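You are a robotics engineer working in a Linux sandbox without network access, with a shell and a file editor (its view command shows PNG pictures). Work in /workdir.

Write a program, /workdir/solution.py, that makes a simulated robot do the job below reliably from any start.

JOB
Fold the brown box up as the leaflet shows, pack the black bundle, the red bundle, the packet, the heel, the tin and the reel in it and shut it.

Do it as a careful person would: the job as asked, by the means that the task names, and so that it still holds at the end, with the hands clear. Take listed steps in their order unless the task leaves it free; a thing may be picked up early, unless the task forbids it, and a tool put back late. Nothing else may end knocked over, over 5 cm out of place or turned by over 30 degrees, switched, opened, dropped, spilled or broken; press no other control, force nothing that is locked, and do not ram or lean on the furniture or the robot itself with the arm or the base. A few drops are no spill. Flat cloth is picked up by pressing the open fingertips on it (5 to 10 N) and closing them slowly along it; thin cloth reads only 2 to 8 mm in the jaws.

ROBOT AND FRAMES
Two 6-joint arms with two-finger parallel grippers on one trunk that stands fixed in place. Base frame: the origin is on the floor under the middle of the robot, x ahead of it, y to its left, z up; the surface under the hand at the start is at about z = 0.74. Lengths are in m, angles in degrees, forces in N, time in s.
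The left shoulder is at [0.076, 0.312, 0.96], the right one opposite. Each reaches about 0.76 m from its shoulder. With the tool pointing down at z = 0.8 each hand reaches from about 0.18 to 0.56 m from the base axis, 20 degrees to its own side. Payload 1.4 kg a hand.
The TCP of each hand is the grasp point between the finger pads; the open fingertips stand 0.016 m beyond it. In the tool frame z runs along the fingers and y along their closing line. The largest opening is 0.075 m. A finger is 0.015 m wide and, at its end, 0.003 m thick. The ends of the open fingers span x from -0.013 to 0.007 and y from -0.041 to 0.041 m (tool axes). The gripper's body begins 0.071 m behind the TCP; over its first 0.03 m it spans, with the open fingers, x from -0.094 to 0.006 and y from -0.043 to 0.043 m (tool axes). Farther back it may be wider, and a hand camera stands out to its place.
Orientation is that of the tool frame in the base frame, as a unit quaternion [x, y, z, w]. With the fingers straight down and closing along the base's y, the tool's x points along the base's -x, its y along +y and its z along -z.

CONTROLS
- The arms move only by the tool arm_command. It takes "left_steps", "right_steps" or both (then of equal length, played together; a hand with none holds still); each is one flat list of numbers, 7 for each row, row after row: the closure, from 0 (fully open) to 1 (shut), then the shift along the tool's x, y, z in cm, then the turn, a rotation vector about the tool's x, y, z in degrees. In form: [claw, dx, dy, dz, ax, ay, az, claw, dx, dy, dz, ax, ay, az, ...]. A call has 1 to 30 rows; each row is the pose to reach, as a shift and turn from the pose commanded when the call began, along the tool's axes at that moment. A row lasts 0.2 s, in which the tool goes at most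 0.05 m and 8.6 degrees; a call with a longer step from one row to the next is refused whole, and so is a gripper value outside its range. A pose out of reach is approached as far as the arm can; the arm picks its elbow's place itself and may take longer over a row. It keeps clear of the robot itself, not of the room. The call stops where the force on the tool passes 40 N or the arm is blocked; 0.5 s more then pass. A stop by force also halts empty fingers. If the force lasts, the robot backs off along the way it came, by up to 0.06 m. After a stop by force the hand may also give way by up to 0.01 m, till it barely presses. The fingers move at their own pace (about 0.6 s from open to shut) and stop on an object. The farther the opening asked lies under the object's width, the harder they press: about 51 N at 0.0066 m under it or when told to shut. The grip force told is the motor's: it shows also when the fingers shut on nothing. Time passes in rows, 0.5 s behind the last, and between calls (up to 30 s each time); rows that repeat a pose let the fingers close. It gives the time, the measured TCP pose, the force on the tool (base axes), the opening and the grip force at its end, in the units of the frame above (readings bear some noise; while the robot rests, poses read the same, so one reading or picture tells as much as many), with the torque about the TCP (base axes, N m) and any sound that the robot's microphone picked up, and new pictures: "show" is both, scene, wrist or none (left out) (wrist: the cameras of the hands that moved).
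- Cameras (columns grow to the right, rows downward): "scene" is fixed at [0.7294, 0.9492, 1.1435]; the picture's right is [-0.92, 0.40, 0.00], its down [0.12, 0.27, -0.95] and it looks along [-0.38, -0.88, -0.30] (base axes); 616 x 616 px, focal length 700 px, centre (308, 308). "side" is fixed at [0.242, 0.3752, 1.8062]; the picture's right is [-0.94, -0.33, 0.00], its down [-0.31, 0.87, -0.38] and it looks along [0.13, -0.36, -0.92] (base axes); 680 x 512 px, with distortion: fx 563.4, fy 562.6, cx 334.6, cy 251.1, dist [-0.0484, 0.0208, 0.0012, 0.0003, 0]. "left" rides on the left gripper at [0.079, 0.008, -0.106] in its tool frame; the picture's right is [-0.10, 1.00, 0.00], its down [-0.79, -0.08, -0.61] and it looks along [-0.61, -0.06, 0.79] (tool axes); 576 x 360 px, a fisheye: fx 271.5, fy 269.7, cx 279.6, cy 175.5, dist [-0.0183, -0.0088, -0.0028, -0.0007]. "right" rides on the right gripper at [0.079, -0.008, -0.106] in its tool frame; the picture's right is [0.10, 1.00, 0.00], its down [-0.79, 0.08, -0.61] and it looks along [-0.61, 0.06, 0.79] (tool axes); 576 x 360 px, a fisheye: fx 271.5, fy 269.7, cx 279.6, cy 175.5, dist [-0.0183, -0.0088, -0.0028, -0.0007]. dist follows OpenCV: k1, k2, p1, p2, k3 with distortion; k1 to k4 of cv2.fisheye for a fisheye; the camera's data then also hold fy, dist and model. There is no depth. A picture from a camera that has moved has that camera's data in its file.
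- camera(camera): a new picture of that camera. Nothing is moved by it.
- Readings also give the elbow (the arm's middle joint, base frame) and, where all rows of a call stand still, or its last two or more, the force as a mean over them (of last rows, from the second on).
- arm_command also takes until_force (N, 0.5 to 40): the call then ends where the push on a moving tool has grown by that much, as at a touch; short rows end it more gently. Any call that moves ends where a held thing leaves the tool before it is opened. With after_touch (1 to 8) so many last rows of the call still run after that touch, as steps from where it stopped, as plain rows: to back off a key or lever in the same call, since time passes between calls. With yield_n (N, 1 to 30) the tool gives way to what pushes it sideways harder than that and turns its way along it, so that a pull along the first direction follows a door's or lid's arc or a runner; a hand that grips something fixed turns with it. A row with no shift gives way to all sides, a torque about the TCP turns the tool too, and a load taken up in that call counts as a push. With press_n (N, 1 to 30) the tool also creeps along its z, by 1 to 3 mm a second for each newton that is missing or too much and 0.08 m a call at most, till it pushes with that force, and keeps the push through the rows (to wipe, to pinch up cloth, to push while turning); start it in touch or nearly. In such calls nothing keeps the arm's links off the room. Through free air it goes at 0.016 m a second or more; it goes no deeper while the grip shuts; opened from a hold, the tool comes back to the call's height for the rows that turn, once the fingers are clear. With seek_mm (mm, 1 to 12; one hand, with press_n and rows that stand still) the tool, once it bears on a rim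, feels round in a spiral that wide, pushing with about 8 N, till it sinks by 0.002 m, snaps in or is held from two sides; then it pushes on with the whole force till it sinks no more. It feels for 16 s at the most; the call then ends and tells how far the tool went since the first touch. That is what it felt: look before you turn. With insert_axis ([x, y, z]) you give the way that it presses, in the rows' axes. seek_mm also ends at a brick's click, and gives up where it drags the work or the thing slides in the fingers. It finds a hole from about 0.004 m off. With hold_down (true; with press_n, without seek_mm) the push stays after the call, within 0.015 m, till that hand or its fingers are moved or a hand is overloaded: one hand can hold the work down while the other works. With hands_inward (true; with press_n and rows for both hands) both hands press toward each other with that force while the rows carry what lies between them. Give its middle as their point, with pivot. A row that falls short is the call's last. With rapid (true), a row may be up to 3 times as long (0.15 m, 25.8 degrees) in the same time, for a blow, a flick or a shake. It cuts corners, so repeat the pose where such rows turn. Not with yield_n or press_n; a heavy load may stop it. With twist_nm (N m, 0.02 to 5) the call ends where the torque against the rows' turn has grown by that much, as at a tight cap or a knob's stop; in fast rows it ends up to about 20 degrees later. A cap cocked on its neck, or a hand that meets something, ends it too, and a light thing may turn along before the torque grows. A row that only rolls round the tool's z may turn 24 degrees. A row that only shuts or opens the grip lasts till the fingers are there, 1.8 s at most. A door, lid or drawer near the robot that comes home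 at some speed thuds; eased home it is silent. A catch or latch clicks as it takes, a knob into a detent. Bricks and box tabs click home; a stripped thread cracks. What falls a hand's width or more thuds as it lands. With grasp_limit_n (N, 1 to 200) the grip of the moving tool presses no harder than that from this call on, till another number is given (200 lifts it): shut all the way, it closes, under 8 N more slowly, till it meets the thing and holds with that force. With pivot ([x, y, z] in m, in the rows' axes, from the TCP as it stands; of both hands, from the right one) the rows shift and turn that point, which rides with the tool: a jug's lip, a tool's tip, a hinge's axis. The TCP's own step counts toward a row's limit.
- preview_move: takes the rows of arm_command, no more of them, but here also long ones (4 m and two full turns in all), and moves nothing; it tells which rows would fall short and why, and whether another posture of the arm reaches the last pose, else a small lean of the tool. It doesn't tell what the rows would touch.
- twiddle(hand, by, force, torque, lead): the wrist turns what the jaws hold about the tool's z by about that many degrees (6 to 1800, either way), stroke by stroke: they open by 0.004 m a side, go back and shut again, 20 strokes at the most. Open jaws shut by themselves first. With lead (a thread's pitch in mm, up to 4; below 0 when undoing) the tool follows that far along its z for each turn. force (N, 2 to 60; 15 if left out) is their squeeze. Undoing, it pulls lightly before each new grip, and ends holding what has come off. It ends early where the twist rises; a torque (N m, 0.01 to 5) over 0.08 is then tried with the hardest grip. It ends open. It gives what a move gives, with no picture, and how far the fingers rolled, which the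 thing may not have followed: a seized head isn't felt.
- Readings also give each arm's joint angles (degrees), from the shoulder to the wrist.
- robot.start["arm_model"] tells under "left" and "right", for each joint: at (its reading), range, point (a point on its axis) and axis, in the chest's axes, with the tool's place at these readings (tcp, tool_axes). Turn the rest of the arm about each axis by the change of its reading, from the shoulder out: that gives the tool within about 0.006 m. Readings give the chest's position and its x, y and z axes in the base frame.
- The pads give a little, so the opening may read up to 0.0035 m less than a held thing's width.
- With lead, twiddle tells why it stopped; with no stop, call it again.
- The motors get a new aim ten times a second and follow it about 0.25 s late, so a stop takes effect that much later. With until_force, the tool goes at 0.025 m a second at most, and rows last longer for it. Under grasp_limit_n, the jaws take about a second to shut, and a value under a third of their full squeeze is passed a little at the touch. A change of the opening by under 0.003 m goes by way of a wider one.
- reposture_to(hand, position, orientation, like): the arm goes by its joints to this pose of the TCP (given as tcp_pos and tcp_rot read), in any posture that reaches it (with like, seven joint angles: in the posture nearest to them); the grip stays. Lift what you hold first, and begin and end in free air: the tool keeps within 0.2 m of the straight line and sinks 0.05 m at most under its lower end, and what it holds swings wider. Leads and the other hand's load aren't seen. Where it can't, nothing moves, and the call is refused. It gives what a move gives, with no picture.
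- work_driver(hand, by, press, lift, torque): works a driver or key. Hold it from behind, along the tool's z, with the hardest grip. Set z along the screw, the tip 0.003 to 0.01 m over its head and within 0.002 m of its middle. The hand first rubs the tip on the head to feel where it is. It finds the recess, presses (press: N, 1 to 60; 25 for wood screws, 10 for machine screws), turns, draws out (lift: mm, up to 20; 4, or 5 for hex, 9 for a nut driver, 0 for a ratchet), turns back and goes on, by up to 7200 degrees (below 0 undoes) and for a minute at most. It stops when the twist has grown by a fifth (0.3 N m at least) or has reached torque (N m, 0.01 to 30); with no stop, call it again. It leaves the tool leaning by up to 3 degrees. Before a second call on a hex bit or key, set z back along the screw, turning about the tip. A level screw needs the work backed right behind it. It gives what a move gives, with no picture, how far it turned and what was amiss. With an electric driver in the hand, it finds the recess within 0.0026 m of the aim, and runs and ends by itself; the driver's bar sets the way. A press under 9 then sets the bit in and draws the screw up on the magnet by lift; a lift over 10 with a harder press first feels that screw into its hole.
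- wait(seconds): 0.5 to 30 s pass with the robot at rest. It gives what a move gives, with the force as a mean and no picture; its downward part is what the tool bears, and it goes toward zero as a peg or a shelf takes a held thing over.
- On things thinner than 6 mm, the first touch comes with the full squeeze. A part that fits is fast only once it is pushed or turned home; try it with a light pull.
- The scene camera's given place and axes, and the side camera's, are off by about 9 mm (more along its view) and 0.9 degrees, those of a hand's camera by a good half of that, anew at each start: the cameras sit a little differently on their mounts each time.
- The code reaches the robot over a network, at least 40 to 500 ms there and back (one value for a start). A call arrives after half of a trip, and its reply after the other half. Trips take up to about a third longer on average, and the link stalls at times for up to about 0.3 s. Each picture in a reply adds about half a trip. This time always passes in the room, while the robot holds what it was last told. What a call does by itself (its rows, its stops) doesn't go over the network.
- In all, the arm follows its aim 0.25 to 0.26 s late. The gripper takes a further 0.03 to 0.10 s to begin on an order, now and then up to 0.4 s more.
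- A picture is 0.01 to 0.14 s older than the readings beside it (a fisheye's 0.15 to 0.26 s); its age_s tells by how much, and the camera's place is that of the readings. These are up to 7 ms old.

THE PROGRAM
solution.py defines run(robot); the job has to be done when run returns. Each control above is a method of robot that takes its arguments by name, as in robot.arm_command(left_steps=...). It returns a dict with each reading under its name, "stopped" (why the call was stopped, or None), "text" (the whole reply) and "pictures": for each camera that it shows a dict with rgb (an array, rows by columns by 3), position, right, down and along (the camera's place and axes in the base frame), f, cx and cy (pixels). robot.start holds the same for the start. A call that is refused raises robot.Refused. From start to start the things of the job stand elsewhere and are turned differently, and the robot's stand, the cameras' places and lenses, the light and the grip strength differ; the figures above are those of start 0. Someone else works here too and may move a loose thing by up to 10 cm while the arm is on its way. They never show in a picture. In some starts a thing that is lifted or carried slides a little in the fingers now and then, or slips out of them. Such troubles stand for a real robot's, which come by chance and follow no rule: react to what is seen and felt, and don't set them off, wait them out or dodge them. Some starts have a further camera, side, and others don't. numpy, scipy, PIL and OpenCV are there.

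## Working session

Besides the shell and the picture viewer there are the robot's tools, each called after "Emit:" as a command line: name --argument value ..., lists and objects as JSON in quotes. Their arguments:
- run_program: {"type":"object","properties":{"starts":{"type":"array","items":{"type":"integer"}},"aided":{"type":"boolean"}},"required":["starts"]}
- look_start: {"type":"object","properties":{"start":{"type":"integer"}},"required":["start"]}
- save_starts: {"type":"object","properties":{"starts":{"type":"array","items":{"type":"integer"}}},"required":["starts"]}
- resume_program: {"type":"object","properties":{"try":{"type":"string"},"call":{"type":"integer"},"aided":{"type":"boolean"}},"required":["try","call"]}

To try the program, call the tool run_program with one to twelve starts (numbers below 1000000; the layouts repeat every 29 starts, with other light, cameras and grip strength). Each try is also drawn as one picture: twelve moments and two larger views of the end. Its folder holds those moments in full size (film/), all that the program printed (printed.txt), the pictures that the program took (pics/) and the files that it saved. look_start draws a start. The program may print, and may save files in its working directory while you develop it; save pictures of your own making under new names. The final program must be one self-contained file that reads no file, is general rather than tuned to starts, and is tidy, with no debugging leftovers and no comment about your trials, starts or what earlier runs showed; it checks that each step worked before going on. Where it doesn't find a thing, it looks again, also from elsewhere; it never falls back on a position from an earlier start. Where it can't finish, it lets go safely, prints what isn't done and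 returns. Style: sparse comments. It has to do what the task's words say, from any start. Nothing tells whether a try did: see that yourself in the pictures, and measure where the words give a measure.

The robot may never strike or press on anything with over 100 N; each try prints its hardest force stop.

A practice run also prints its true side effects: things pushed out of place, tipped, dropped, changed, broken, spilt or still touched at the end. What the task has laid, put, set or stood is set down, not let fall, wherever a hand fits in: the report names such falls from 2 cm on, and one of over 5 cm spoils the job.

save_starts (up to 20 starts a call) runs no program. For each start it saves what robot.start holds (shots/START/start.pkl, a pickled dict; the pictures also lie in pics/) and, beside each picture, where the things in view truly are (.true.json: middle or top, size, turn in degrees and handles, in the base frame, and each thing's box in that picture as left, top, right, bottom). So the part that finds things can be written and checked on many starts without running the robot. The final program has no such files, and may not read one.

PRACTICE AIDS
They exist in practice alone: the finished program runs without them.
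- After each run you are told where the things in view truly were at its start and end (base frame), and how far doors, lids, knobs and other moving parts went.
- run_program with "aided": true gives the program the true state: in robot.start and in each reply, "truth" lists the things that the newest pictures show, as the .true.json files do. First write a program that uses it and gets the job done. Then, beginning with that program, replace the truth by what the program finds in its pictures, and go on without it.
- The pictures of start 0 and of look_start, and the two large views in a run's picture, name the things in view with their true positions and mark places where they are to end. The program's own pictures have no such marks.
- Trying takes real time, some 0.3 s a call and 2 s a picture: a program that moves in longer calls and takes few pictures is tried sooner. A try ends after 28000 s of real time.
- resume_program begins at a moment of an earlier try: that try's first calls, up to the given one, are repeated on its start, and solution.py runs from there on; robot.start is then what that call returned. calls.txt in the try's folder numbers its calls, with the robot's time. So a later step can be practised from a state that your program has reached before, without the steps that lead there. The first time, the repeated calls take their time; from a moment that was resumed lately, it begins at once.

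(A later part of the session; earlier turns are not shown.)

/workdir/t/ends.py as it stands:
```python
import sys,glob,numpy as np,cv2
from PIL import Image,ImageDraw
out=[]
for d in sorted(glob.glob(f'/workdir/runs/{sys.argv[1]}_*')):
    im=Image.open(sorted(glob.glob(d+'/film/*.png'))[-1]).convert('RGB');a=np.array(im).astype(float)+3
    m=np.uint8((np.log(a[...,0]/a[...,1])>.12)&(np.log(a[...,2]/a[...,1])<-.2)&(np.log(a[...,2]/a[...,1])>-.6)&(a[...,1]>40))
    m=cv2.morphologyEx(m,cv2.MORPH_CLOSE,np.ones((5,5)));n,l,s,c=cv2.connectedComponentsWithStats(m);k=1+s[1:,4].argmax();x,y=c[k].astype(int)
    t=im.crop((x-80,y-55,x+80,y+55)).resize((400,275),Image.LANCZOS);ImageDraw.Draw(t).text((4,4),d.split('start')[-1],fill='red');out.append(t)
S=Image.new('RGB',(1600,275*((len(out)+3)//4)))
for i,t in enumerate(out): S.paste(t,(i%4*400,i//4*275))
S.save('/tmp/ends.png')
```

Emit:
run_program --starts '[87021,88095,89169,90243,91318,92385,93445,94523,95595,96675,97735,98811]'

```text
start 87021: the program ran to its end; ended at 1383 s after 610 calls; force stops 0; side effects: none; picture: runs/107_start87021/film.png
truly, at the start (base frame, m): brown box middle [0.394, -0.002, 0.741], turned -96.0 degrees; black bundle middle [0.225, 0.202, 0.75], turned 173.0 degrees; brown box inside top [0.396, -0.003, 0.743], turned -96.0 degrees; red bundle middle [0.304, -0.284, 0.75], turned -173.0 degrees; packet middle [0.641, 0.213, 0.751], turned -156.0 degrees; heel middle [0.625, -0.238, 0.751], turned -136.0 degrees; tin middle [0.526, -0.244, 0.75], turned 45.0 degrees; reel middle [0.408, 0.204, 0.755], turned 3.0 degrees; brown box right side middle [0.38, -0.133, 0.741], turned to 0.0 degrees (shut 90.0, open 0.0); brown box right front ear middle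 [0.276, -0.121, 0.741], turned to -0.0 degrees (shut 90.0, open 0.0); brown box right back ear middle [0.483, -0.144, 0.741], turned to 0.0 degrees (shut 90.0, open 0.0); brown box front wall middle [0.291, 0.009, 0.741], turned to -0.0 degrees (shut 90.0, open 0.0); brown box wall top middle [0.263, 0.012, 0.741], turned to -0.0 degrees (shut 90.0, open 0.0); brown box inner wall middle [0.236, 0.015, 0.741], turned to -0.0 degrees (shut 90.0, open 0.0); brown box back wall middle [0.497, -0.013, 0.741], turned to -0.0 degrees (shut 90.0, open 0.0); brown box right lid wing middle [0.585, -0.144, 0.741], turned to 0.0 degrees (shut 90.0, open 0.0)
truly, at the end (base frame, m): brown box middle [0.402, -0.011, 0.741], turned -67.0 degrees; black bundle middle [0.397, 0.015, 0.753], turned -66.0 degrees; brown box inside top [0.404, -0.01, 0.743], turned -67.0 degrees; red bundle middle [0.411, -0.027, 0.753], turned -68.0 degrees; packet middle [0.357, 0.044, 0.754], turned -157.0 degrees; heel middle [0.402, -0.086, 0.754], turned 23.0 degrees; tin middle [0.462, -0.063, 0.753], turned 139.0 degrees; reel middle [0.411, 0.062, 0.758], turned -95.0 degrees; brown box right front ear middle [0.363, -0.112, 0.766], turned to 89.6 degrees (shut 90.0, open 0.0); brown box left side middle [0.36, 0.087, 0.766], turned to 89.6 degrees (shut 90.0, open 0.0); brown box left lid wing middle [0.366, 0.084, 0.769], turned to 91.0 degrees (shut 90.0, open 0.0); brown box wall top middle [0.332, -0.041, 0.791], turned to 80.9 degrees (shut 90.0, open 0.0); brown box right side middle [0.444, -0.109, 0.766], turned to 89.6 degrees (shut 90.0, open 0.0); brown box right lid wing middle [0.447, -0.103, 0.769], turned to 90.4 degrees (shut 90.0, open 0.0); brown box left back ear middle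 [0.44, 0.092, 0.766], turned to 89.7 degrees (shut 90.0, open 0.0); brown box front wall middle [0.329, -0.042, 0.766], turned to 89.5 degrees (shut 90.0, open 0.0)
truly, parts that move: brown box right side turns from 90 (shut) to 0 (open) degrees: 0 at the start, 0 to 144 on the way, 89.6 at the end; brown box right front ear turns from 90 (shut) to 0 (open) degrees: -0 at the start, -22.1 to 145.7 on the way, 89.6 at the end; brown box right back ear turns from 90 (shut) to 0 (open) degrees: 0 at the start, -22 to 165.4 on the way, 89.9 at the end; brown box front wall turns from 90 (shut) to 0 (open) degrees: -0 at the start, -0 to 90.6 on the way, 89.5 at the end; brown box wall top turns from 90 (shut) to 0 (open) degrees: -0 at the start, -0 to 98.3 on the way, 80.9 at the end; brown box inner wall turns from 90 (shut) to 0 (open) degrees: -0 at the start, -0 to 109.7 on the way, 98.1 at the end; brown box back wall turns from 90 (shut) to 0 (open) degrees: -0 at the start, -0.4 to 90.5 on the way, 87.2 at the end; brown box right lid wing turns from 90 (shut) to 0 (open) degrees: 0 at the start, 0 to 158.8 on the way, 90.4 at the end
The box is folded, packed and shut.

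start 88095: the program ran to its end; ended at 1490 s after 656 calls; force stops 2, the hardest at 40 N; side effects: none; picture: runs/107_start88095/film.png
truly, at the start (base frame, m): brown box middle [0.392, -0.047, 0.741], turned -94.0 degrees; black bundle middle [0.272, 0.17, 0.75], turned -15.0 degrees; brown box inside top [0.393, -0.047, 0.743], turned -94.0 degrees; red bundle middle [0.296, -0.266, 0.75], turned -85.0 degrees; packet middle [0.543, 0.166, 0.751], turned -111.0 degrees; heel middle [0.657, -0.324, 0.751], turned 26.0 degrees; tin middle [0.445, -0.309, 0.75], turned 157.0 degrees; reel middle [0.409, 0.186, 0.755], turned -126.0 degrees; brown box left front ear middle [0.296, 0.092, 0.741], turned to -0.0 degrees (shut 90.0, open 0.0); brown box left side middle [0.401, 0.084, 0.741], turned to 0.0 degrees (shut 90.0, open 0.0); brown box front wall middle [0.288, -0.039, 0.741], turned to -0.0 degrees (shut 90.0, open 0.0); brown box wall top middle [0.26, -0.037, 0.741], turned to -0.0 degrees (shut 90.0, open 0.0); brown box inner wall middle [0.233, -0.035, 0.741], turned to -0.0 degrees (shut 90.0, open 0.0); brown box left back ear middle [0.504, 0.076, 0.741], turned to 0.0 degrees (shut 90.0, open 0.0); brown box back wall middle [0.495, -0.054, 0.741], turned to -0.0 degrees (shut 90.0, open 0.0); yellow duster middle [0.323, -0.676, 0.74]
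truly, at the end (base frame, m): brown box middle [0.401, -0.017, 0.741], turned -63.0 degrees; black bundle middle [0.395, 0.013, 0.753], turned 117.0 degrees; brown box inside top [0.403, -0.016, 0.743], turned -63.0 degrees; red bundle middle [0.413, -0.028, 0.753], turned -64.0 degrees; packet middle [0.351, 0.034, 0.754], turned -153.0 degrees; heel middle [0.405, -0.089, 0.754], turned -153.0 degrees; tin middle [0.467, -0.062, 0.753], turned -110.0 degrees; reel middle [0.402, 0.061, 0.758], turned -151.0 degrees; brown box right front ear middle [0.368, -0.12, 0.766], turned to 89.6 degrees (shut 90.0, open 0.0); brown box wall top middle [0.333, -0.051, 0.791], turned to 78.6 degrees (shut 90.0, open 0.0); brown box left lid wing middle [0.359, 0.077, 0.768], turned to 89.8 degrees (shut 90.0, open 0.0); brown box left side middle [0.353, 0.078, 0.766], turned to 89.7 degrees (shut 90.0, open 0.0); brown box right side middle [0.449, -0.112, 0.766], turned to 89.7 degrees (shut 90.0, open 0.0); brown box right lid wing middle [0.451, -0.106, 0.768], turned to 90.3 degrees (shut 90.0, open 0.0); brown box left back ear middle [0.433, 0.088, 0.766], turned to 89.4 degrees (shut 90.0, open 0.0); brown box front wall middle [0.33, -0.052, 0.766], turned to 89.5 degrees (shut 90.0, open 0.0)
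truly, parts that move: brown box left front ear turns from 90 (shut) to 0 (open) degrees: -0 at the start, -64.7 to 153.7 on the way, 89.6 at the end; brown box left side turns from 90 (shut) to 0 (open) degrees: 0 at the start, 0 to 156.5 on the way, 89.7 at the end; brown box front wall turns from 90 (shut) to 0 (open) degrees: -0 at the start, -0.4 to 90.6 on the way, 89.5 at the end; brown box wall top turns from 90 (shut) to 0 (open) degrees: -0 at the start, -0 to 97.7 on the way, 78.6 at the end; brown box inner wall turns from 90 (shut) to 0 (open) degrees: -0 at the start, -0 to 105.4 on the way, 100.4 at the end; brown box left back ear turns from 90 (shut) to 0 (open) degrees: 0 at the start, -64.7 to 170.7 on the way, 89.4 at the end; brown box back wall turns from 90 (shut) to 0 (open) degrees: -0 at the start, -0.6 to 90.6 on the way, 87.6 at the end; brown box right front ear turns from 90 (shut) to 0 (open) degrees: -0 at the start, -14.6 to 147.6 on the way, 89.6 at the end
The box is folded, packed and shut.

start 89169: the program ran to its end; ended at 1335 s after 649 calls; force stops 1, the hardest at 40 N; side effects: none; picture: runs/107_start89169/film.png
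truly, at the start (base frame, m): brown box middle [0.429, -0.105, 0.741], turned -91.0 degrees; black bundle middle [0.298, 0.128, 0.75], turned 73.0 degrees; brown box inside top [0.431, -0.105, 0.743], turned -91.0 degrees; red bundle middle [0.415, -0.344, 0.75], turned -152.0 degrees; packet middle [0.61, 0.076, 0.751], turned -44.0 degrees; heel middle [0.277, -0.389, 0.751], turned -169.0 degrees; tin middle [0.661, -0.352, 0.75], turned 41.0 degrees; reel middle [0.472, 0.095, 0.755], turned 97.0 degrees; brown box right side middle [0.427, -0.236, 0.741], turned to 0.0 degrees (shut 90.0, open 0.0); brown box right front ear middle [0.322, -0.233, 0.741], turned to -0.0 degrees (shut 90.0, open 0.0); brown box right back ear middle [0.53, -0.238, 0.741], turned to 0.0 degrees (shut 90.0, open 0.0); brown box front wall middle [0.326, -0.103, 0.741], turned to -0.0 degrees (shut 90.0, open 0.0); brown box wall top middle [0.298, -0.102, 0.741], turned to -0.0 degrees (shut 90.0, open 0.0); brown box inner wall middle [0.27, -0.101, 0.741], turned to -0.0 degrees (shut 90.0, open 0.0); brown box back wall middle [0.533, -0.107, 0.741], turned to -0.0 degrees (shut 90.0, open 0.0); brown box right lid wing middle [0.632, -0.23, 0.741], turned to 0.0 degrees (shut 90.0, open 0.0)
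truly, at the end (base frame, m): brown box middle [0.384, -0.025, 0.741], turned -69.0 degrees; black bundle middle [0.38, 0.0, 0.753], turned 110.0 degrees; brown box inside top [0.385, -0.025, 0.743], turned -69.0 degrees; red bundle middle [0.397, -0.041, 0.753], turned -70.0 degrees; packet middle [0.336, 0.031, 0.754], turned 19.0 degrees; heel middle [0.378, -0.103, 0.754], turned 24.0 degrees; tin middle [0.433, -0.077, 0.753], turned 135.0 degrees; reel middle [0.391, 0.046, 0.758], turned -3.0 degrees; brown box right front ear middle [0.34, -0.125, 0.766], turned to 89.6 degrees (shut 90.0, open 0.0); brown box right side middle [0.422, -0.125, 0.766], turned to 89.7 degrees (shut 90.0, open 0.0); brown box left side middle [0.346, 0.074, 0.766], turned to 89.7 degrees (shut 90.0, open 0.0); brown box right lid wing middle [0.424, -0.119, 0.768], turned to 91.2 degrees (shut 90.0, open 0.0); brown box left lid wing middle [0.352, 0.071, 0.768], turned to 91.1 degrees (shut 90.0, open 0.0); brown box wall top middle [0.313, -0.052, 0.791], turned to 79.8 degrees (shut 90.0, open 0.0); brown box left back ear middle [0.426, 0.076, 0.766], turned to 90.1 degrees (shut 90.0, open 0.0); brown box front wall middle [0.31, -0.054, 0.766], turned to 89.5 degrees (shut 90.0, open 0.0)
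truly, parts that move: brown box right side turns from 90 (shut) to 0 (open) degrees: 0 at the start, 0 to 141.3 on the way, 89.7 at the end; brown box right front ear turns from 90 (shut) to 0 (open) degrees: -0 at the start, -14.1 to 146.2 on the way, 89.6 at the end; brown box right back ear turns from 90 (shut) to 0 (open) degrees: 0 at the start, -14.1 to 167.2 on the way, 92.9 at the end; brown box front wall turns from 90 (shut) to 0 (open) degrees: -0 at the start, -0 to 90.6 on the way, 89.5 at the end; brown box wall top turns from 90 (shut) to 0 (open) degrees: -0 at the start, -0 to 98.2 on the way, 79.8 at the end; brown box inner wall turns from 90 (shut) to 0 (open) degrees: -0 at the start, -0 to 107.9 on the way, 99.2 at the end; brown box back wall turns from 90 (shut) to 0 (open) degrees: -0 at the start, -0.8 to 90.6 on the way, 87.8 at the end; brown box right lid wing turns from 90 (shut) to 0 (open) degrees: 0 at the start, 0 to 159.6 on the way, 91.2 at the end
The box is folded, packed and shut.

start 90243: the program ran to its end; ended at 1194 s after 632 calls; force stops 1, the hardest at 40 N; side effects: none; picture: runs/107_start90243/film.png
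truly, at the start (base frame, m): brown box middle [0.415, 0.074, 0.741], turned -76.0 degrees; black bundle middle [0.276, 0.288, 0.75], turned -34.0 degrees; brown box inside top [0.417, 0.074, 0.743], turned -76.0 degrees; red bundle middle [0.341, -0.175, 0.75], turned -180.0 degrees; packet middle [0.5, 0.29, 0.751], turned -10.0 degrees; heel middle [0.636, -0.108, 0.751], turned 171.0 degrees; tin middle [0.53, -0.162, 0.75], turned -157.0 degrees; reel middle [0.613, 0.323, 0.755], turned 99.0 degrees; brown box left front ear middle [0.282, 0.176, 0.741], turned to -0.0 degrees (shut 90.0, open 0.0); brown box left side middle [0.384, 0.201, 0.741], turned to 0.0 degrees (shut 90.0, open 0.0); brown box left back ear middle [0.484, 0.225, 0.741], turned to 0.0 degrees (shut 90.0, open 0.0); brown box front wall middle [0.314, 0.049, 0.741], turned to -0.0 degrees (shut 90.0, open 0.0); brown box wall top middle [0.287, 0.043, 0.741], turned to -0.0 degrees (shut 90.0, open 0.0); brown box inner wall middle [0.26, 0.036, 0.741], turned to -0.0 degrees (shut 90.0, open 0.0); yellow duster middle [0.373, -0.577, 0.74]; brown box back wall middle [0.516, 0.098, 0.741], turned to -0.0 degrees (shut 90.0, open 0.0)
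truly, at the end (base frame, m): brown box middle [0.398, 0.003, 0.741], turned -68.0 degrees; black bundle middle [0.394, 0.028, 0.753], turned -68.0 degrees; brown box inside top [0.399, 0.004, 0.743], turned -68.0 degrees; red bundle middle [0.411, -0.013, 0.753], turned 112.0 degrees; packet middle [0.351, 0.061, 0.754], turned 22.0 degrees; heel middle [0.395, -0.067, 0.754], turned -162.0 degrees; tin middle [0.455, -0.046, 0.753], turned -66.0 degrees; reel middle [0.406, 0.086, 0.758], turned 52.0 degrees; brown box left side middle [0.357, 0.102, 0.766], turned to 89.7 degrees (shut 90.0, open 0.0); brown box left lid wing middle [0.363, 0.099, 0.768], turned to 90.5 degrees (shut 90.0, open 0.0); brown box right front ear middle [0.357, -0.097, 0.766], turned to 89.6 degrees (shut 90.0, open 0.0); brown box left back ear middle [0.438, 0.105, 0.766], turned to 89.5 degrees (shut 90.0, open 0.0); brown box right side middle [0.438, -0.096, 0.766], turned to 89.7 degrees (shut 90.0, open 0.0); brown box right lid wing middle [0.441, -0.089, 0.768], turned to 91.3 degrees (shut 90.0, open 0.0); brown box wall top middle [0.327, -0.026, 0.791], turned to 78.1 degrees (shut 90.0, open 0.0); brown box left front ear middle [0.298, 0.046, 0.766], turned to 89.6 degrees (shut 90.0, open 0.0)
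truly, parts that move: brown box left front ear turns from 90 (shut) to 0 (open) degrees: -0 at the start, -69 to 147.4 on the way, 89.6 at the end; brown box left side turns from 90 (shut) to 0 (open) degrees: 0 at the start, 0 to 157.8 on the way, 89.7 at the end; brown box left back ear turns from 90 (shut) to 0 (open) degrees: 0 at the start, -68.9 to 167.1 on the way, 89.5 at the end; brown box front wall turns from 90 (shut) to 0 (open) degrees: -0 at the start, -0 to 90.6 on the way, 89.5 at the end; brown box wall top turns from 90 (shut) to 0 (open) degrees: -0 at the start, -0 to 98 on the way, 78.1 at the end; brown box inner wall turns from 90 (shut) to 0 (open) degrees: -0 at the start, -0 to 110.4 on the way, 100.9 at the end; brown box back wall turns from 90 (shut) to 0 (open) degrees: -0 at the start, -0.1 to 90.5 on the way, 87.2 at the end; brown box right front ear turns from 90 (shut) to 0 (open) degrees: -0 at the start, -10.5 to 147.1 on the way, 89.6 at the end
The box is folded, packed and shut.

start 91318: the program ran to its end; ended at 1237 s after 662 calls; force stops 0; side effects: none; picture: runs/107_start91318/film.png
truly, at the start (base frame, m): brown box middle [0.406, -0.027, 0.741], turned -101.0 degrees; black bundle middle [0.429, 0.219, 0.75], turned 16.0 degrees; brown box inside top [0.408, -0.028, 0.743], turned -101.0 degrees; red bundle middle [0.322, -0.332, 0.75], turned 29.0 degrees; packet middle [0.626, 0.212, 0.751], turned 66.0 degrees; heel middle [0.586, -0.271, 0.751], turned -37.0 degrees; tin middle [0.326, -0.212, 0.75], turned 145.0 degrees; reel middle [0.509, 0.167, 0.755], turned -103.0 degrees; brown box right front ear middle [0.277, -0.135, 0.741], turned to -0.0 degrees (shut 90.0,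 open 0.0); brown box right side middle [0.38, -0.156, 0.741], turned to 0.0 degrees (shut 90.0, open 0.0); brown box front wall middle [0.304, -0.007, 0.741], turned to -0.0 degrees (shut 90.0, open 0.0); brown box wall top middle [0.277, -0.001, 0.741], turned to -0.0 degrees (shut 90.0, open 0.0); brown box inner wall middle [0.25, 0.004, 0.741], turned to -0.0 degrees (shut 90.0, open 0.0); brown box right back ear middle [0.481, -0.176, 0.741], turned to 0.0 degrees (shut 90.0, open 0.0); brown box back wall middle [0.508, -0.048, 0.741], turned to -0.0 degrees (shut 90.0, open 0.0); brown box left front ear middle [0.329, 0.122, 0.741], turned to -0.0 degrees (shut 90.0, open 0.0)
truly, at the end (base frame, m): brown box middle [0.383, -0.011, 0.741], turned -67.0 degrees; black bundle middle [0.38, 0.013, 0.753], turned 110.0 degrees; brown box inside top [0.384, -0.011, 0.743], turned -67.0 degrees; red bundle middle [0.393, -0.029, 0.753], turned 112.0 degrees; packet middle [0.334, 0.042, 0.754], turned 23.0 degrees; heel middle [0.379, -0.085, 0.754], turned 24.0 degrees; tin middle [0.44, -0.069, 0.753], turned -97.0 degrees; reel middle [0.393, 0.066, 0.758], turned -153.0 degrees; brown box right front ear middle [0.342, -0.112, 0.766], turned to 89.6 degrees (shut 90.0, open 0.0); brown box left lid wing middle [0.348, 0.085, 0.768], turned to 88.4 degrees (shut 90.0, open 0.0); brown box left side middle [0.342, 0.087, 0.766], turned to 89.7 degrees (shut 90.0, open 0.0); brown box right side middle [0.423, -0.11, 0.766], turned to 89.7 degrees (shut 90.0, open 0.0); brown box wall top middle [0.312, -0.041, 0.791], turned to 80.0 degrees (shut 90.0, open 0.0); brown box right lid wing middle [0.426, -0.104, 0.768], turned to 90.3 degrees (shut 90.0,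 open 0.0); brown box left back ear middle [0.422, 0.091, 0.766], turned to 89.4 degrees (shut 90.0, open 0.0); brown box front wall middle [0.309, -0.042, 0.766], turned to 89.5 degrees (shut 90.0, open 0.0)
truly, parts that move: brown box right front ear turns from 90 (shut) to 0 (open) degrees: -0 at the start, -21.1 to 151.6 on the way, 89.6 at the end; brown box right side turns from 90 (shut) to 0 (open) degrees: 0 at the start, 0 to 143.7 on the way, 89.7 at the end; brown box front wall turns from 90 (shut) to 0 (open) degrees: -0 at the start, -0.2 to 90.6 on the way, 89.5 at the end; brown box wall top turns from 90 (shut) to 0 (open) degrees: -0 at the start, -0 to 98.1 on the way, 80 at the end; brown box inner wall turns from 90 (shut) to 0 (open) degrees: -0 at the start, -0 to 111.7 on the way, 99.1 at the end; brown box right back ear turns from 90 (shut) to 0 (open) degrees: 0 at the start, -21.1 to 170.1 on the way, 91.5 at the end; brown box back wall turns from 90 (shut) to 0 (open) degrees: -0 at the start, -0.1 to 90.5 on the way, 87.4 at the end; brown box left front ear turns from 90 (shut) to 0 (open) degrees: -0 at the start, -72.4 to 151.9 on the way, 89.6 at the end
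The box is folded, packed and shut.

start 92385: the program ran to its end; ended at 1199 s after 631 calls; force stops 0; side effects: none; picture: runs/107_start92385/film.png
truly, at the start (base frame, m): brown box middle [0.375, -0.068, 0.741], turned -100.0 degrees; black bundle middle [0.246, 0.162, 0.75], turned 114.0 degrees; brown box inside top [0.377, -0.069, 0.743], turned -100.0 degrees; red bundle middle [0.286, -0.375, 0.75], turned 101.0 degrees; packet middle [0.429, 0.123, 0.751], turned -164.0 degrees; heel middle [0.511, -0.302, 0.751], turned -174.0 degrees; tin middle [0.307, -0.296, 0.75], turned -68.0 degrees; reel middle [0.423, 0.192, 0.755], turned -59.0 degrees; brown box left front ear middle [0.295, 0.079, 0.741], turned to -0.0 degrees (shut 90.0, open 0.0); brown box right side middle [0.352, -0.197, 0.741], turned to 0.0 degrees (shut 90.0, open 0.0); brown box wall top middle [0.245, -0.045, 0.741], turned to -0.0 degrees (shut 90.0, open 0.0); brown box right front ear middle [0.249, -0.179, 0.741], turned to -0.0 degrees (shut 90.0, open 0.0); brown box inner wall middle [0.219, -0.04, 0.741], turned to -0.0 degrees (shut 90.0, open 0.0); brown box front wall middle [0.273, -0.05, 0.741], turned to -0.0 degrees (shut 90.0, open 0.0); brown box left side middle [0.398, 0.061, 0.741], turned to 0.0 degrees (shut 90.0, open 0.0); brown box right back ear middle [0.454, -0.215, 0.741], turned to 0.0 degrees (shut 90.0, open 0.0)
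truly, at the end (base frame, m): brown box middle [0.386, -0.019, 0.741], turned -68.0 degrees; black bundle middle [0.381, 0.006, 0.753], turned 110.0 degrees; brown box inside top [0.388, -0.018, 0.743], turned -68.0 degrees; red bundle middle [0.396, -0.033, 0.753], turned 111.0 degrees; packet middle [0.34, 0.036, 0.754], turned -159.0 degrees; heel middle [0.386, -0.096, 0.754], turned 23.0 degrees; tin middle [0.446, -0.071, 0.753], turned 28.0 degrees; brown box right front ear middle [0.346, -0.119, 0.766], turned to 89.6 degrees (shut 90.0, open 0.0); brown box left side middle [0.346, 0.08, 0.766], turned to 89.7 degrees (shut 90.0, open 0.0); brown box left lid wing middle [0.352, 0.077, 0.768], turned to 90.9 degrees (shut 90.0, open 0.0); brown box right side middle [0.427, -0.117, 0.766], turned to 89.9 degrees (shut 90.0, open 0.0); brown box wall top middle [0.316, -0.048, 0.791], turned to 80.6 degrees (shut 90.0, open 0.0); brown box right lid wing middle [0.43, -0.111, 0.768], turned to 90.4 degrees (shut 90.0, open 0.0); brown box left back ear middle [0.426, 0.083, 0.766], turned to 89.4 degrees (shut 90.0, open 0.0); brown box front wall middle [0.313, -0.049, 0.766], turned to 89.5 degrees (shut 90.0, open 0.0); brown box inner wall middle [0.32, -0.047, 0.768], turned to 98.4 degrees (shut 90.0, open 0.0)
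truly, parts that move: brown box left front ear turns from 90 (shut) to 0 (open) degrees: -0 at the start, -57 to 149.1 on the way, 89.6 at the end; brown box right side turns from 90 (shut) to 0 (open) degrees: 0 at the start, 0 to 139 on the way, 89.9 at the end; brown box wall top turns from 90 (shut) to 0 (open) degrees: -0 at the start, -0 to 98.8 on the way, 80.6 at the end; brown box right front ear turns from 90 (shut) to 0 (open) degrees: -0 at the start, -9.3 to 150.6 on the way, 89.6 at the end; brown box inner wall turns from 90 (shut) to 0 (open) degrees: -0 at the start, -0 to 109.9 on the way, 98.4 at the end; brown box front wall turns from 90 (shut) to 0 (open) degrees: -0 at the start, -0 to 90.6 on the way, 89.5 at the end; brown box left side turns from 90 (shut) to 0 (open) degrees: 0 at the start, 0 to 154.2 on the way, 89.7 at the end; brown box right back ear turns from 90 (shut) to 0 (open) degrees: 0 at the start, -9.3 to 169.3 on the way, 96.6 at the end
The box is folded, packed and shut.

start 93445: the program ran to its end; ended at 1349 s after 709 calls; force stops 0; side effects: none; picture: runs/107_start93445/film.png
truly, at the start (base frame, m): brown box middle [0.41, -0.048, 0.741], turned -116.0 degrees; black bundle middle [0.661, 0.072, 0.75], turned -74.0 degrees; brown box inside top [0.412, -0.049, 0.743], turned -116.0 degrees; red bundle middle [0.295, -0.308, 0.75], turned -157.0 degrees; packet middle [0.394, 0.188, 0.751], turned -21.0 degrees; heel middle [0.389, -0.306, 0.751], turned -108.0 degrees; tin middle [0.665, -0.325, 0.75], turned 37.0 degrees; reel middle [0.206, 0.162, 0.755], turned -60.0 degrees; brown box left front ear middle [0.372, 0.115, 0.741], turned to -0.0 degrees (shut 90.0, open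 0.0); brown box wall top middle [0.291, 0.008, 0.741], turned to -0.0 degrees (shut 90.0, open 0.0); brown box inner wall middle [0.267, 0.02, 0.741], turned to -0.0 degrees (shut 90.0, open 0.0); brown box front wall middle [0.316, -0.004, 0.741], turned to -0.0 degrees (shut 90.0, open 0.0); brown box right side middle [0.353, -0.167, 0.741], turned to 0.0 degrees (shut 90.0, open 0.0); brown box left side middle [0.467, 0.07, 0.741], turned to 0.0 degrees (shut 90.0, open 0.0); brown box right front ear middle [0.259, -0.121, 0.741], turned to -0.0 degrees (shut 90.0, open 0.0); brown box right back ear middle [0.447, -0.211, 0.741], turned to 0.0 degrees (shut 90.0, open 0.0)
truly, at the end (base frame, m): brown box middle [0.39, -0.015, 0.741], turned -67.0 degrees; black bundle middle [0.388, 0.014, 0.753], turned -64.0 degrees; brown box inside top [0.392, -0.015, 0.743], turned -67.0 degrees; red bundle middle [0.401, -0.029, 0.753], turned -68.0 degrees; packet middle [0.344, 0.039, 0.754], turned 23.0 degrees; heel middle [0.388, -0.092, 0.754], turned 24.0 degrees; tin middle [0.445, -0.069, 0.753], turned 130.0 degrees; reel middle [0.399, 0.066, 0.761], turned -159.0 degrees; brown box right front ear middle [0.351, -0.116, 0.766], turned to 89.6 degrees (shut 90.0, open 0.0); brown box right side middle [0.432, -0.113, 0.766], turned to 90.5 degrees (shut 90.0, open 0.0); brown box right lid wing middle [0.435, -0.107, 0.768], turned to 89.9 degrees (shut 90.0, open 0.0); brown box wall top middle [0.32, -0.045, 0.791], turned to 79.8 degrees (shut 90.0, open 0.0); brown box left side middle [0.348, 0.083, 0.766], turned to 89.7 degrees (shut 90.0, open 0.0); brown box left lid wing middle [0.354, 0.08, 0.768], turned to 91.6 degrees (shut 90.0, open 0.0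); brown box left back ear middle [0.429, 0.088, 0.766], turned to 89.4 degrees (shut 90.0, open 0.0); brown box front wall middle [0.317, -0.047, 0.766], turned to 89.5 degrees (shut 90.0, open 0.0)
truly, parts that move: brown box left front ear turns from 90 (shut) to 0 (open) degrees: -0 at the start, -42.6 to 148.9 on the way, 89.6 at the end; brown box wall top turns from 90 (shut) to 0 (open) degrees: -0 at the start, -0 to 98.6 on the way, 79.8 at the end; brown box inner wall turns from 90 (shut) to 0 (open) degrees: -0 at the start, -0 to 111.1 on the way, 99.3 at the end; brown box front wall turns from 90 (shut) to 0 (open) degrees: -0 at the start, -0 to 90.6 on the way, 89.5 at the end; brown box right side turns from 90 (shut) to 0 (open) degrees: 0 at the start, 0 to 146 on the way, 90.5 at the end; brown box left side turns from 90 (shut) to 0 (open) degrees: 0 at the start, -0.1 to 150.1 on the way, 89.7 at the end; brown box right front ear turns from 90 (shut) to 0 (open) degrees: -0 at the start, -27.5 to 151 on the way, 89.6 at the end; brown box right back ear turns from 90 (shut) to 0 (open) degrees: 0 at the start, -27.5 to 169.9 on the way, 89.9 at the end
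The box is folded, packed and shut.

start 94523: the program ran to its end; ended at 1233 s after 664 calls; force stops 1, the hardest at 40 N; side effects: none; picture: runs/107_start94523/film.png
truly, at the start (base frame, m): brown box middle [0.421, -0.015, 0.741], turned -104.0 degrees; black bundle middle [0.346, 0.269, 0.75], turned 101.0 degrees; brown box inside top [0.423, -0.015, 0.743], turned -104.0 degrees; red bundle middle [0.406, -0.342, 0.75], turned 6.0 degrees; packet middle [0.383, 0.193, 0.751], turned -18.0 degrees; heel middle [0.567, -0.279, 0.751], turned 172.0 degrees; tin middle [0.67, -0.285, 0.75], turned -42.0 degrees; reel middle [0.65, 0.134, 0.755], turned 91.0 degrees; yellow duster middle [0.373, -0.627, 0.74]; brown box left front ear middle [0.351, 0.138, 0.741], turned to -0.0 degrees (shut 90.0, open 0.0); brown box left side middle [0.453, 0.113, 0.741], turned to 0.0 degrees (shut 90.0, open 0.0)
truly, at the end (base frame, m): brown box middle [0.401, -0.011, 0.741], turned -67.0 degrees; black bundle middle [0.395, 0.018, 0.753], turned 111.0 degrees; brown box inside top [0.402, -0.011, 0.743], turned -67.0 degrees; red bundle middle [0.412, -0.025, 0.753], turned 114.0 degrees; packet middle [0.353, 0.043, 0.754], turned 21.0 degrees; heel middle [0.398, -0.089, 0.754], turned -160.0 degrees; tin middle [0.456, -0.064, 0.753], turned 55.0 degrees; reel middle [0.406, 0.067, 0.758], turned 46.0 degrees; brown box right front ear middle [0.361, -0.112, 0.766], turned to 89.6 degrees (shut 90.0, open 0.0); brown box left side middle [0.359, 0.087, 0.766], turned to 89.7 degrees (shut 90.0, open 0.0); brown box left lid wing middle [0.365, 0.084, 0.768], turned to 90.7 degrees (shut 90.0, open 0.0); brown box wall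 top middle [0.331, -0.041, 0.791], turned to 78.7 degrees (shut 90.0, open 0.0); brown box left back ear middle [0.439, 0.091, 0.766], turned to 89.6 degrees (shut 90.0, open 0.0); brown box right side middle [0.442, -0.109, 0.766], turned to 89.7 degrees (shut 90.0, open 0.0); brown box right lid wing middle [0.445, -0.103, 0.768], turned to 91.1 degrees (shut 90.0, open 0.0); brown box front wall middle [0.328, -0.042, 0.766], turned to 89.5 degrees (shut 90.0, open 0.0)
truly, parts that move: brown box left front ear turns from 90 (shut) to 0 (open) degrees: -0 at the start, -69.8 to 150.2 on the way, 89.6 at the end; brown box left side turns from 90 (shut) to 0 (open) degrees: 0 at the start, 0 to 158.1 on the way, 89.7 at the end; brown box right front ear turns from 90 (shut) to 0 (open) degrees: -0 at the start, -11.7 to 146.3 on the way, 89.6 at the end; brown box right side turns from 90 (shut) to 0 (open) degrees: 0 at the start, 0 to 140.2 on the way, 89.7 at the end; brown box right back ear turns from 90 (shut) to 0 (open) degrees: 0 at the start, -11.7 to 169 on the way, 90.3 at the end; brown box inner wall turns from 90 (shut) to 0 (open) degrees: -0 at the start, -0 to 110.2 on the way, 100.3 at the end; brown box wall top turns from 90 (shut) to 0 (open) degrees: -0 at the start, -0 to 98.1 on the way, 78.7 at the end; brown box front wall turns from 90 (shut) to 0 (open) degrees: -0 at the start, -0 to 90.6 on the way, 89.5 at the end
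The box is folded, packed and shut.

start 95595: the program ran to its end; ended at 1338 s after 692 calls; force stops 1, the hardest at 40 N; side effects: none; picture: runs/107_start95595/film.png
truly, at the start (base frame, m): brown box middle [0.445, -0.01, 0.741], turned -90.0 degrees; black bundle middle [0.456, 0.185, 0.75], turned -95.0 degrees; brown box inside top [0.446, -0.01, 0.743], turned -90.0 degrees; red bundle middle [0.347, -0.236, 0.75], turned -147.0 degrees; packet middle [0.728, 0.161, 0.751], turned -18.0 degrees; heel middle [0.566, -0.228, 0.751], turned -13.0 degrees; tin middle [0.74, -0.229, 0.75], turned 52.0 degrees; reel middle [0.549, 0.257, 0.755], turned -16.0 degrees; yellow duster middle [0.423, -0.627, 0.74]; brown box left front ear middle [0.34, 0.122, 0.741], turned to -0.0 degrees (shut 90.0, open 0.0); brown box right front ear middle [0.339, -0.14, 0.741], turned to -0.0 degrees (shut 90.0, open 0.0); grey heel lift middle [0.692, 0.68, 0.744], turned -94.0 degrees
truly, at the end (base frame, m): brown box middle [0.403, -0.014, 0.741], turned -66.0 degrees; black bundle middle [0.396, 0.013, 0.753], turned -61.0 degrees; brown box inside top [0.405, -0.014, 0.743], turned -66.0 degrees; red bundle middle [0.419, -0.026, 0.753], turned -66.0 degrees; packet middle [0.354, 0.039, 0.754], turned 25.0 degrees; heel middle [0.403, -0.087, 0.754], turned 26.0 degrees; tin middle [0.459, -0.065, 0.753], turned 147.0 degrees; reel middle [0.403, 0.057, 0.758], turned -58.0 degrees; brown box right front ear middle [0.366, -0.116, 0.766], turned to 89.6 degrees (shut 90.0, open 0.0); brown box left side middle [0.359, 0.083, 0.766], turned to 89.8 degrees (shut 90.0, open 0.0); brown box left lid wing middle [0.365, 0.08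, 0.769], turned to 90.5 degrees (shut 90.0, open 0.0); brown box wall top middle [0.334, -0.046, 0.791], turned to 78.6 degrees (shut 90.0, open 0.0); brown box left back ear middle [0.438, 0.088, 0.766], turned to 92.8 degrees (shut 90.0, open 0.0); brown box right side middle [0.447, -0.112, 0.766], turned to 89.6 degrees (shut 90.0, open 0.0); brown box right lid wing middle [0.449, -0.105, 0.769], turned to 90.7 degrees (shut 90.0, open 0.0); brown box front wall middle [0.331, -0.047, 0.766], turned to 89.5 degrees (shut 90.0, open 0.0)
truly, parts that move: brown box left front ear turns from 90 (shut) to 0 (open) degrees: -0 at the start, -36.6 to 150.1 on the way, 89.6 at the end; brown box right front ear turns from 90 (shut) to 0 (open) degrees: -0 at the start, -21.6 to 146.1 on the way, 89.6 at the end; brown box right side turns from 90 (shut) to 0 (open) degrees: 0 at the start, 0 to 143.9 on the way, 89.6 at the end; brown box left side turns from 90 (shut) to 0 (open) degrees: 0 at the start, 0 to 148.7 on the way, 89.8 at the end; brown box wall top turns from 90 (shut) to 0 (open) degrees: -0 at the start, -0 to 98.2 on the way, 78.6 at the end; brown box inner wall turns from 90 (shut) to 0 (open) degrees: -0 at the start, -0 to 109.8 on the way, 100.4 at the end; brown box front wall turns from 90 (shut) to 0 (open) degrees: -0 at the start, -0 to 90.6 on the way, 89.5 at the end; brown box right back ear turns from 90 (shut) to 0 (open) degrees: 0 at the start, -21.6 to 163.3 on the way, 87.7 at the end
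The box is folded, packed and shut.

start 96675: the program ran to its end; ended at 1214 s after 616 calls; force stops 0; side effects: none; picture: runs/107_start96675/film.png
truly, at the start (base frame, m): brown box middle [0.401, 0.035, 0.741], turned -90.0 degrees; black bundle middle [0.337, 0.253, 0.75], turned -79.0 degrees; brown box inside top [0.402, 0.035, 0.743], turned -90.0 degrees; red bundle middle [0.407, -0.203, 0.75], turned -132.0 degrees; packet middle [0.611, 0.238, 0.751], turned 54.0 degrees; heel middle [0.647, -0.169, 0.751], turned -62.0 degrees; tin middle [0.517, -0.188, 0.75], turned -142.0 degrees; reel middle [0.312, 0.315, 0.755], turned 93.0 degrees; brown box left front ear middle [0.296, 0.166, 0.741], turned to -0.0 degrees (shut 90.0, open 0.0); brown box right side middle [0.401, -0.096, 0.741], turned to 0.0 degrees (shut 90.0, open 0.0); brown box left side middle [0.401, 0.166, 0.741], turned to 0.0 degrees (shut 90.0, open 0.0); brown box right front ear middle [0.296, -0.096, 0.741], turned to -0.0 degrees (shut 90.0, open 0.0); brown box right back ear middle [0.504, -0.096, 0.741], turned to 0.0 degrees (shut 90.0, open 0.0); brown box left back ear middle [0.504, 0.166, 0.741], turned to 0.0 degrees (shut 90.0, open 0.0); brown box front wall middle [0.297, 0.035, 0.741], turned to -0.0 degrees (shut 90.0, open 0.0); brown box wall top middle [0.269, 0.035, 0.741], turned to -0.0 degrees (shut 90.0, open 0.0)
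truly, at the end (base frame, m): brown box middle [0.409, -0.007, 0.741], turned -67.0 degrees; black bundle middle [0.401, 0.024, 0.753], turned -63.0 degrees; brown box inside top [0.41, -0.006, 0.743], turned -67.0 degrees; red bundle middle [0.422, -0.017, 0.753], turned -69.0 degrees; packet middle [0.361, 0.046, 0.754], turned 23.0 degrees; heel middle [0.408, -0.081, 0.754], turned 23.0 degrees; tin middle [0.469, -0.055, 0.753], turned -51.0 degrees; brown box right front ear middle [0.37, -0.108, 0.766], turned to 89.6 degrees (shut 90.0, open 0.0); brown box left side middle [0.367, 0.091, 0.766], turned to 89.7 degrees (shut 90.0, open 0.0); brown box left lid wing middle [0.373, 0.089, 0.768], turned to 90.5 degrees (shut 90.0, open 0.0); brown box left back ear middle [0.447, 0.096, 0.766], turned to 89.9 degrees (shut 90.0, open 0.0); brown box right side middle [0.451, -0.105, 0.766], turned to 89.7 degrees (shut 90.0, open 0.0); brown box wall top middle [0.339, -0.037, 0.791], turned to 79.7 degrees (shut 90.0, open 0.0); brown box right lid wing middle [0.453, -0.098, 0.768], turned to 91.5 degrees (shut 90.0, open 0.0); brown box left front ear middle [0.308, 0.034, 0.766], turned to 89.6 degrees (shut 90.0, open 0.0); brown box front wall middle [0.336, -0.038, 0.766], turned to 89.5 degrees (shut 90.0, open 0.0)
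truly, parts that move: brown box left front ear turns from 90 (shut) to 0 (open) degrees: -0 at the start, -60.1 to 149.6 on the way, 89.6 at the end; brown box right side turns from 90 (shut) to 0 (open) degrees: 0 at the start, 0 to 139.4 on the way, 89.7 at the end; brown box left side turns from 90 (shut) to 0 (open) degrees: 0 at the start, 0 to 155.1 on the way, 89.7 at the end; brown box right front ear turns from 90 (shut) to 0 (open) degrees: -0 at the start, -10 to 148.7 on the way, 89.6 at the end; brown box right back ear turns from 90 (shut) to 0 (open) degrees: 0 at the start, -10 to 167.8 on the way, 95.6 at the end; brown box left back ear turns from 90 (shut) to 0 (open) degrees: 0 at the start, -60 to 165.9 on the way, 89.9 at the end; brown box front wall turns from 90 (shut) to 0 (open) degrees: -0 at the start, -0 to 90.6 on the way, 89.5 at the end; brown box wall top turns from 90 (shut) to 0 (open) degrees: -0 at the start, -0 to 98.4 on the way, 79.7 at the end
The box is folded, packed and shut.

start 97735: the program ran to its end; ended at 1405 s after 651 calls; force stops 0; side effects: none; picture: runs/107_start97735/film.png
truly, at the start (base frame, m): brown box middle [0.436, 0.003, 0.741], turned -88.0 degrees; black bundle middle [0.379, 0.231, 0.75], turned 108.0 degrees; brown box inside top [0.437, 0.003, 0.743], turned -88.0 degrees; red bundle middle [0.507, -0.284, 0.75], turned -92.0 degrees; packet middle [0.653, 0.272, 0.751], turned 150.0 degrees; heel middle [0.398, -0.201, 0.751], turned 15.0 degrees; tin middle [0.621, -0.209, 0.75], turned 122.0 degrees; reel middle [0.538, 0.238, 0.755], turned -24.0 degrees; yellow duster middle [0.373, -0.627, 0.74]; grey heel lift middle [0.642, 0.68, 0.744], turned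 -94.0 degrees; brown box right front ear middle [0.335, -0.131, 0.741], turned to -0.0 degrees (shut 90.0, open 0.0); orange heel lift middle [0.641, 0.765, 0.744], turned -83.0 degrees
truly, at the end (base frame, m): brown box middle [0.385, -0.012, 0.741], turned -67.0 degrees; black bundle middle [0.378, 0.017, 0.753], turned 113.0 degrees; brown box inside top [0.386, -0.011, 0.743], turned -67.0 degrees; red bundle middle [0.396, -0.025, 0.753], turned -68.0 degrees; packet middle [0.343, 0.043, 0.754], turned -157.0 degrees; heel middle [0.382, -0.084, 0.754], turned 25.0 degrees; tin middle [0.441, -0.06, 0.753], turned -146.0 degrees; reel middle [0.393, 0.058, 0.758], turned -72.0 degrees; brown box right front ear middle [0.345, -0.113, 0.766], turned to 89.6 degrees (shut 90.0, open 0.0); brown box right side middle [0.427, -0.11, 0.766], turned to 89.7 degrees (shut 90.0, open 0.0); brown box left side middle [0.343, 0.086, 0.766], turned to 89.7 degrees (shut 90.0, open 0.0); brown box left lid wing middle [0.349, 0.083, 0.768], turned to 90.3 degrees (shut 90.0, open 0.0); brown box wall top middle [0.315, -0.042, 0.791], turned to 79.2 degrees (shut 90.0, open 0.0); brown box right lid wing middle [0.429, -0.104, 0.768], turned to 89.9 degrees (shut 90.0, open 0.0); brown box left back ear middle [0.423, 0.091, 0.766], turned to 89.9 degrees (shut 90.0, open 0.0); brown box front wall middle [0.312, -0.043, 0.766], turned to 89.5 degrees (shut 90.0, open 0.0)
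truly, parts that move: brown box right front ear turns from 90 (shut) to 0 (open) degrees: -0 at the start, -12.3 to 149.1 on the way, 89.6 at the end; brown box left front ear turns from 90 (shut) to 0 (open) degrees: -0 at the start, -59.7 to 151.9 on the way, 89.6 at the end; brown box left side turns from 90 (shut) to 0 (open) degrees: 0 at the start, -0.1 to 154.9 on the way, 89.7 at the end; brown box right side turns from 90 (shut) to 0 (open) degrees: 0 at the start, 0 to 140.5 on the way, 89.7 at the end; brown box wall top turns from 90 (shut) to 0 (open) degrees: -0 at the start, -0 to 98 on the way, 79.2 at the end; brown box inner wall turns from 90 (shut) to 0 (open) degrees: -0 at the start, -0 to 110 on the way, 99.8 at the end; brown box front wall turns from 90 (shut) to 0 (open) degrees: -0 at the start, -0 to 90.6 on the way, 89.5 at the end; brown box left back ear turns from 90 (shut) to 0 (open) degrees: 0 at the start, -59.6 to 166.4 on the way, 89.9 at the end
The box is folded, packed and shut.

start 98811: the program ran to its end; ended at 1210 s after 618 calls; force stops 0; side effects: none; picture: runs/107_start98811/film.png
truly, at the start (base frame, m): brown box middle [0.443, 0.049, 0.741], turned -100.0 degrees; black bundle middle [0.405, 0.285, 0.75], turned -174.0 degrees; brown box inside top [0.444, 0.048, 0.743], turned -100.0 degrees; red bundle middle [0.336, -0.185, 0.75], turned -158.0 degrees; packet middle [0.651, 0.293, 0.751], turned -171.0 degrees; heel middle [0.562, -0.176, 0.751], turned 20.0 degrees; tin middle [0.492, -0.253, 0.75], turned -101.0 degrees; reel middle [0.29, 0.241, 0.755], turned -53.0 degrees; brown box left front ear middle [0.361, 0.195, 0.741], turned to -0.0 degrees (shut 90.0,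 open 0.0); brown box wall top middle [0.313, 0.071, 0.741], turned to -0.0 degrees (shut 90.0, open 0.0); brown box inner wall middle [0.286, 0.075, 0.741], turned to -0.0 degrees (shut 90.0, open 0.0); brown box left side middle [0.465, 0.178, 0.741], turned to 0.0 degrees (shut 90.0, open 0.0); brown box front wall middle [0.34, 0.066, 0.741], turned to -0.0 degrees (shut 90.0, open 0.0); yellow duster middle [0.373, -0.576, 0.74]; brown box left back ear middle [0.566, 0.161, 0.741], turned to 0.0 degrees (shut 90.0, open 0.0); brown box right front ear middle [0.317, -0.063, 0.741], turned to -0.0 degrees (shut 90.0, open 0.0)
truly, at the end (base frame, m): brown box middle [0.39, 0.013, 0.741], turned -63.0 degrees; black bundle middle [0.383, 0.041, 0.753], turned -62.0 degrees; brown box inside top [0.391, 0.014, 0.743], turned -63.0 degrees; red bundle middle [0.403, 0.001, 0.753], turned 117.0 degrees; packet middle [0.342, 0.066, 0.754], turned -155.0 degrees; heel middle [0.396, -0.059, 0.754], turned -153.0 degrees; tin middle [0.451, -0.033, 0.753], turned -5.0 degrees; reel middle [0.389, 0.095, 0.758], turned -150.0 degrees; brown box right front ear middle [0.357, -0.09, 0.766], turned to 89.6 degrees (shut 90.0, open 0.0); brown box left side middle [0.341, 0.108, 0.766], turned to 89.7 degrees (shut 90.0, open 0.0); brown box left lid wing middle [0.348, 0.106, 0.768], turned to 90.6 degrees (shut 90.0, open 0.0); brown box left back ear middle [0.421, 0.118, 0.766], turned to 89.6 degrees (shut 90.0, open 0.0); brown box wall top middle [0.322, -0.021, 0.791], turned to 79.8 degrees (shut 90.0, open 0.0); brown box right side middle [0.438, -0.082, 0.766], turned to 90.4 degrees (shut 90.0, open 0.0); brown box right lid wing middle [0.44, -0.076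, 0.768], turned to 90.2 degrees (shut 90.0, open 0.0); brown box left front ear middle [0.287, 0.048, 0.766], turned to 89.6 degrees (shut 90.0, open 0.0)
truly, parts that move: brown box left front ear turns from 90 (shut) to 0 (open) degrees: -0 at the start, -59.4 to 147.4 on the way, 89.6 at the end; brown box wall top turns from 90 (shut) to 0 (open) degrees: -0 at the start, -0 to 97.9 on the way, 79.8 at the end; brown box inner wall turns from 90 (shut) to 0 (open) degrees: -0 at the start, -0 to 109.9 on the way, 99.2 at the end; brown box left side turns from 90 (shut) to 0 (open) degrees: 0 at the start, -0.1 to 154.9 on the way, 89.7 at the end; brown box front wall turns from 90 (shut) to 0 (open) degrees: -0 at the start, -0 to 90.6 on the way, 89.5 at the end; brown box left back ear turns from 90 (shut) to 0 (open) degrees: 0 at the start, -59.3 to 167.5 on the way, 89.6 at the end; brown box right front ear turns from 90 (shut) to 0 (open) degrees: -0 at the start, -13 to 146.9 on the way, 89.6 at the end; brown box right side turns from 90 (shut) to 0 (open) degrees: 0 at the start, 0 to 140.8 on the way, 90.4 at the end
The box is folded, packed and shut.
```

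```bash
cd /workdir && cp solution.py keep/solution_107.py && python3 t/inside.py 107_start92385 107_start96675 107_start93445 && python3 t/ends.py 107; cat t/inside.py; cat runs/107_start93445/printed.txt | head -30
```

```text
import sys,glob
from PIL import Image,ImageDraw
R=sys.argv[1:];S=Image.new('RGB',(1440,300*len(R)))
for j,r in enumerate(R):
    d=glob.glob(f'/workdir/runs/{r}')[0];key=lambda f:int(f.split('/')[-1].split('_')[0])
    L,Rr=(sorted(glob.glob(d+f'/pics/*_{h}.png'),key=key) for h in('left','right'))
    for i,(f,box) in enumerate(((L[-8],(130,20,450,220)),(Rr[-8],(130,20,450,220)),(L[-1],(130,20,450,220)))):
        t=Image.open(f).convert('RGB').crop(box).resize((480,300),Image.LANCZOS);ImageDraw.Draw(t).text((4,4),d[-6:]+' '+f.split('/')[-1],fill='red');S.paste(t,(i*480,j*300))
S.save('/tmp/a.png')
The box is folded, packed and shut.
```

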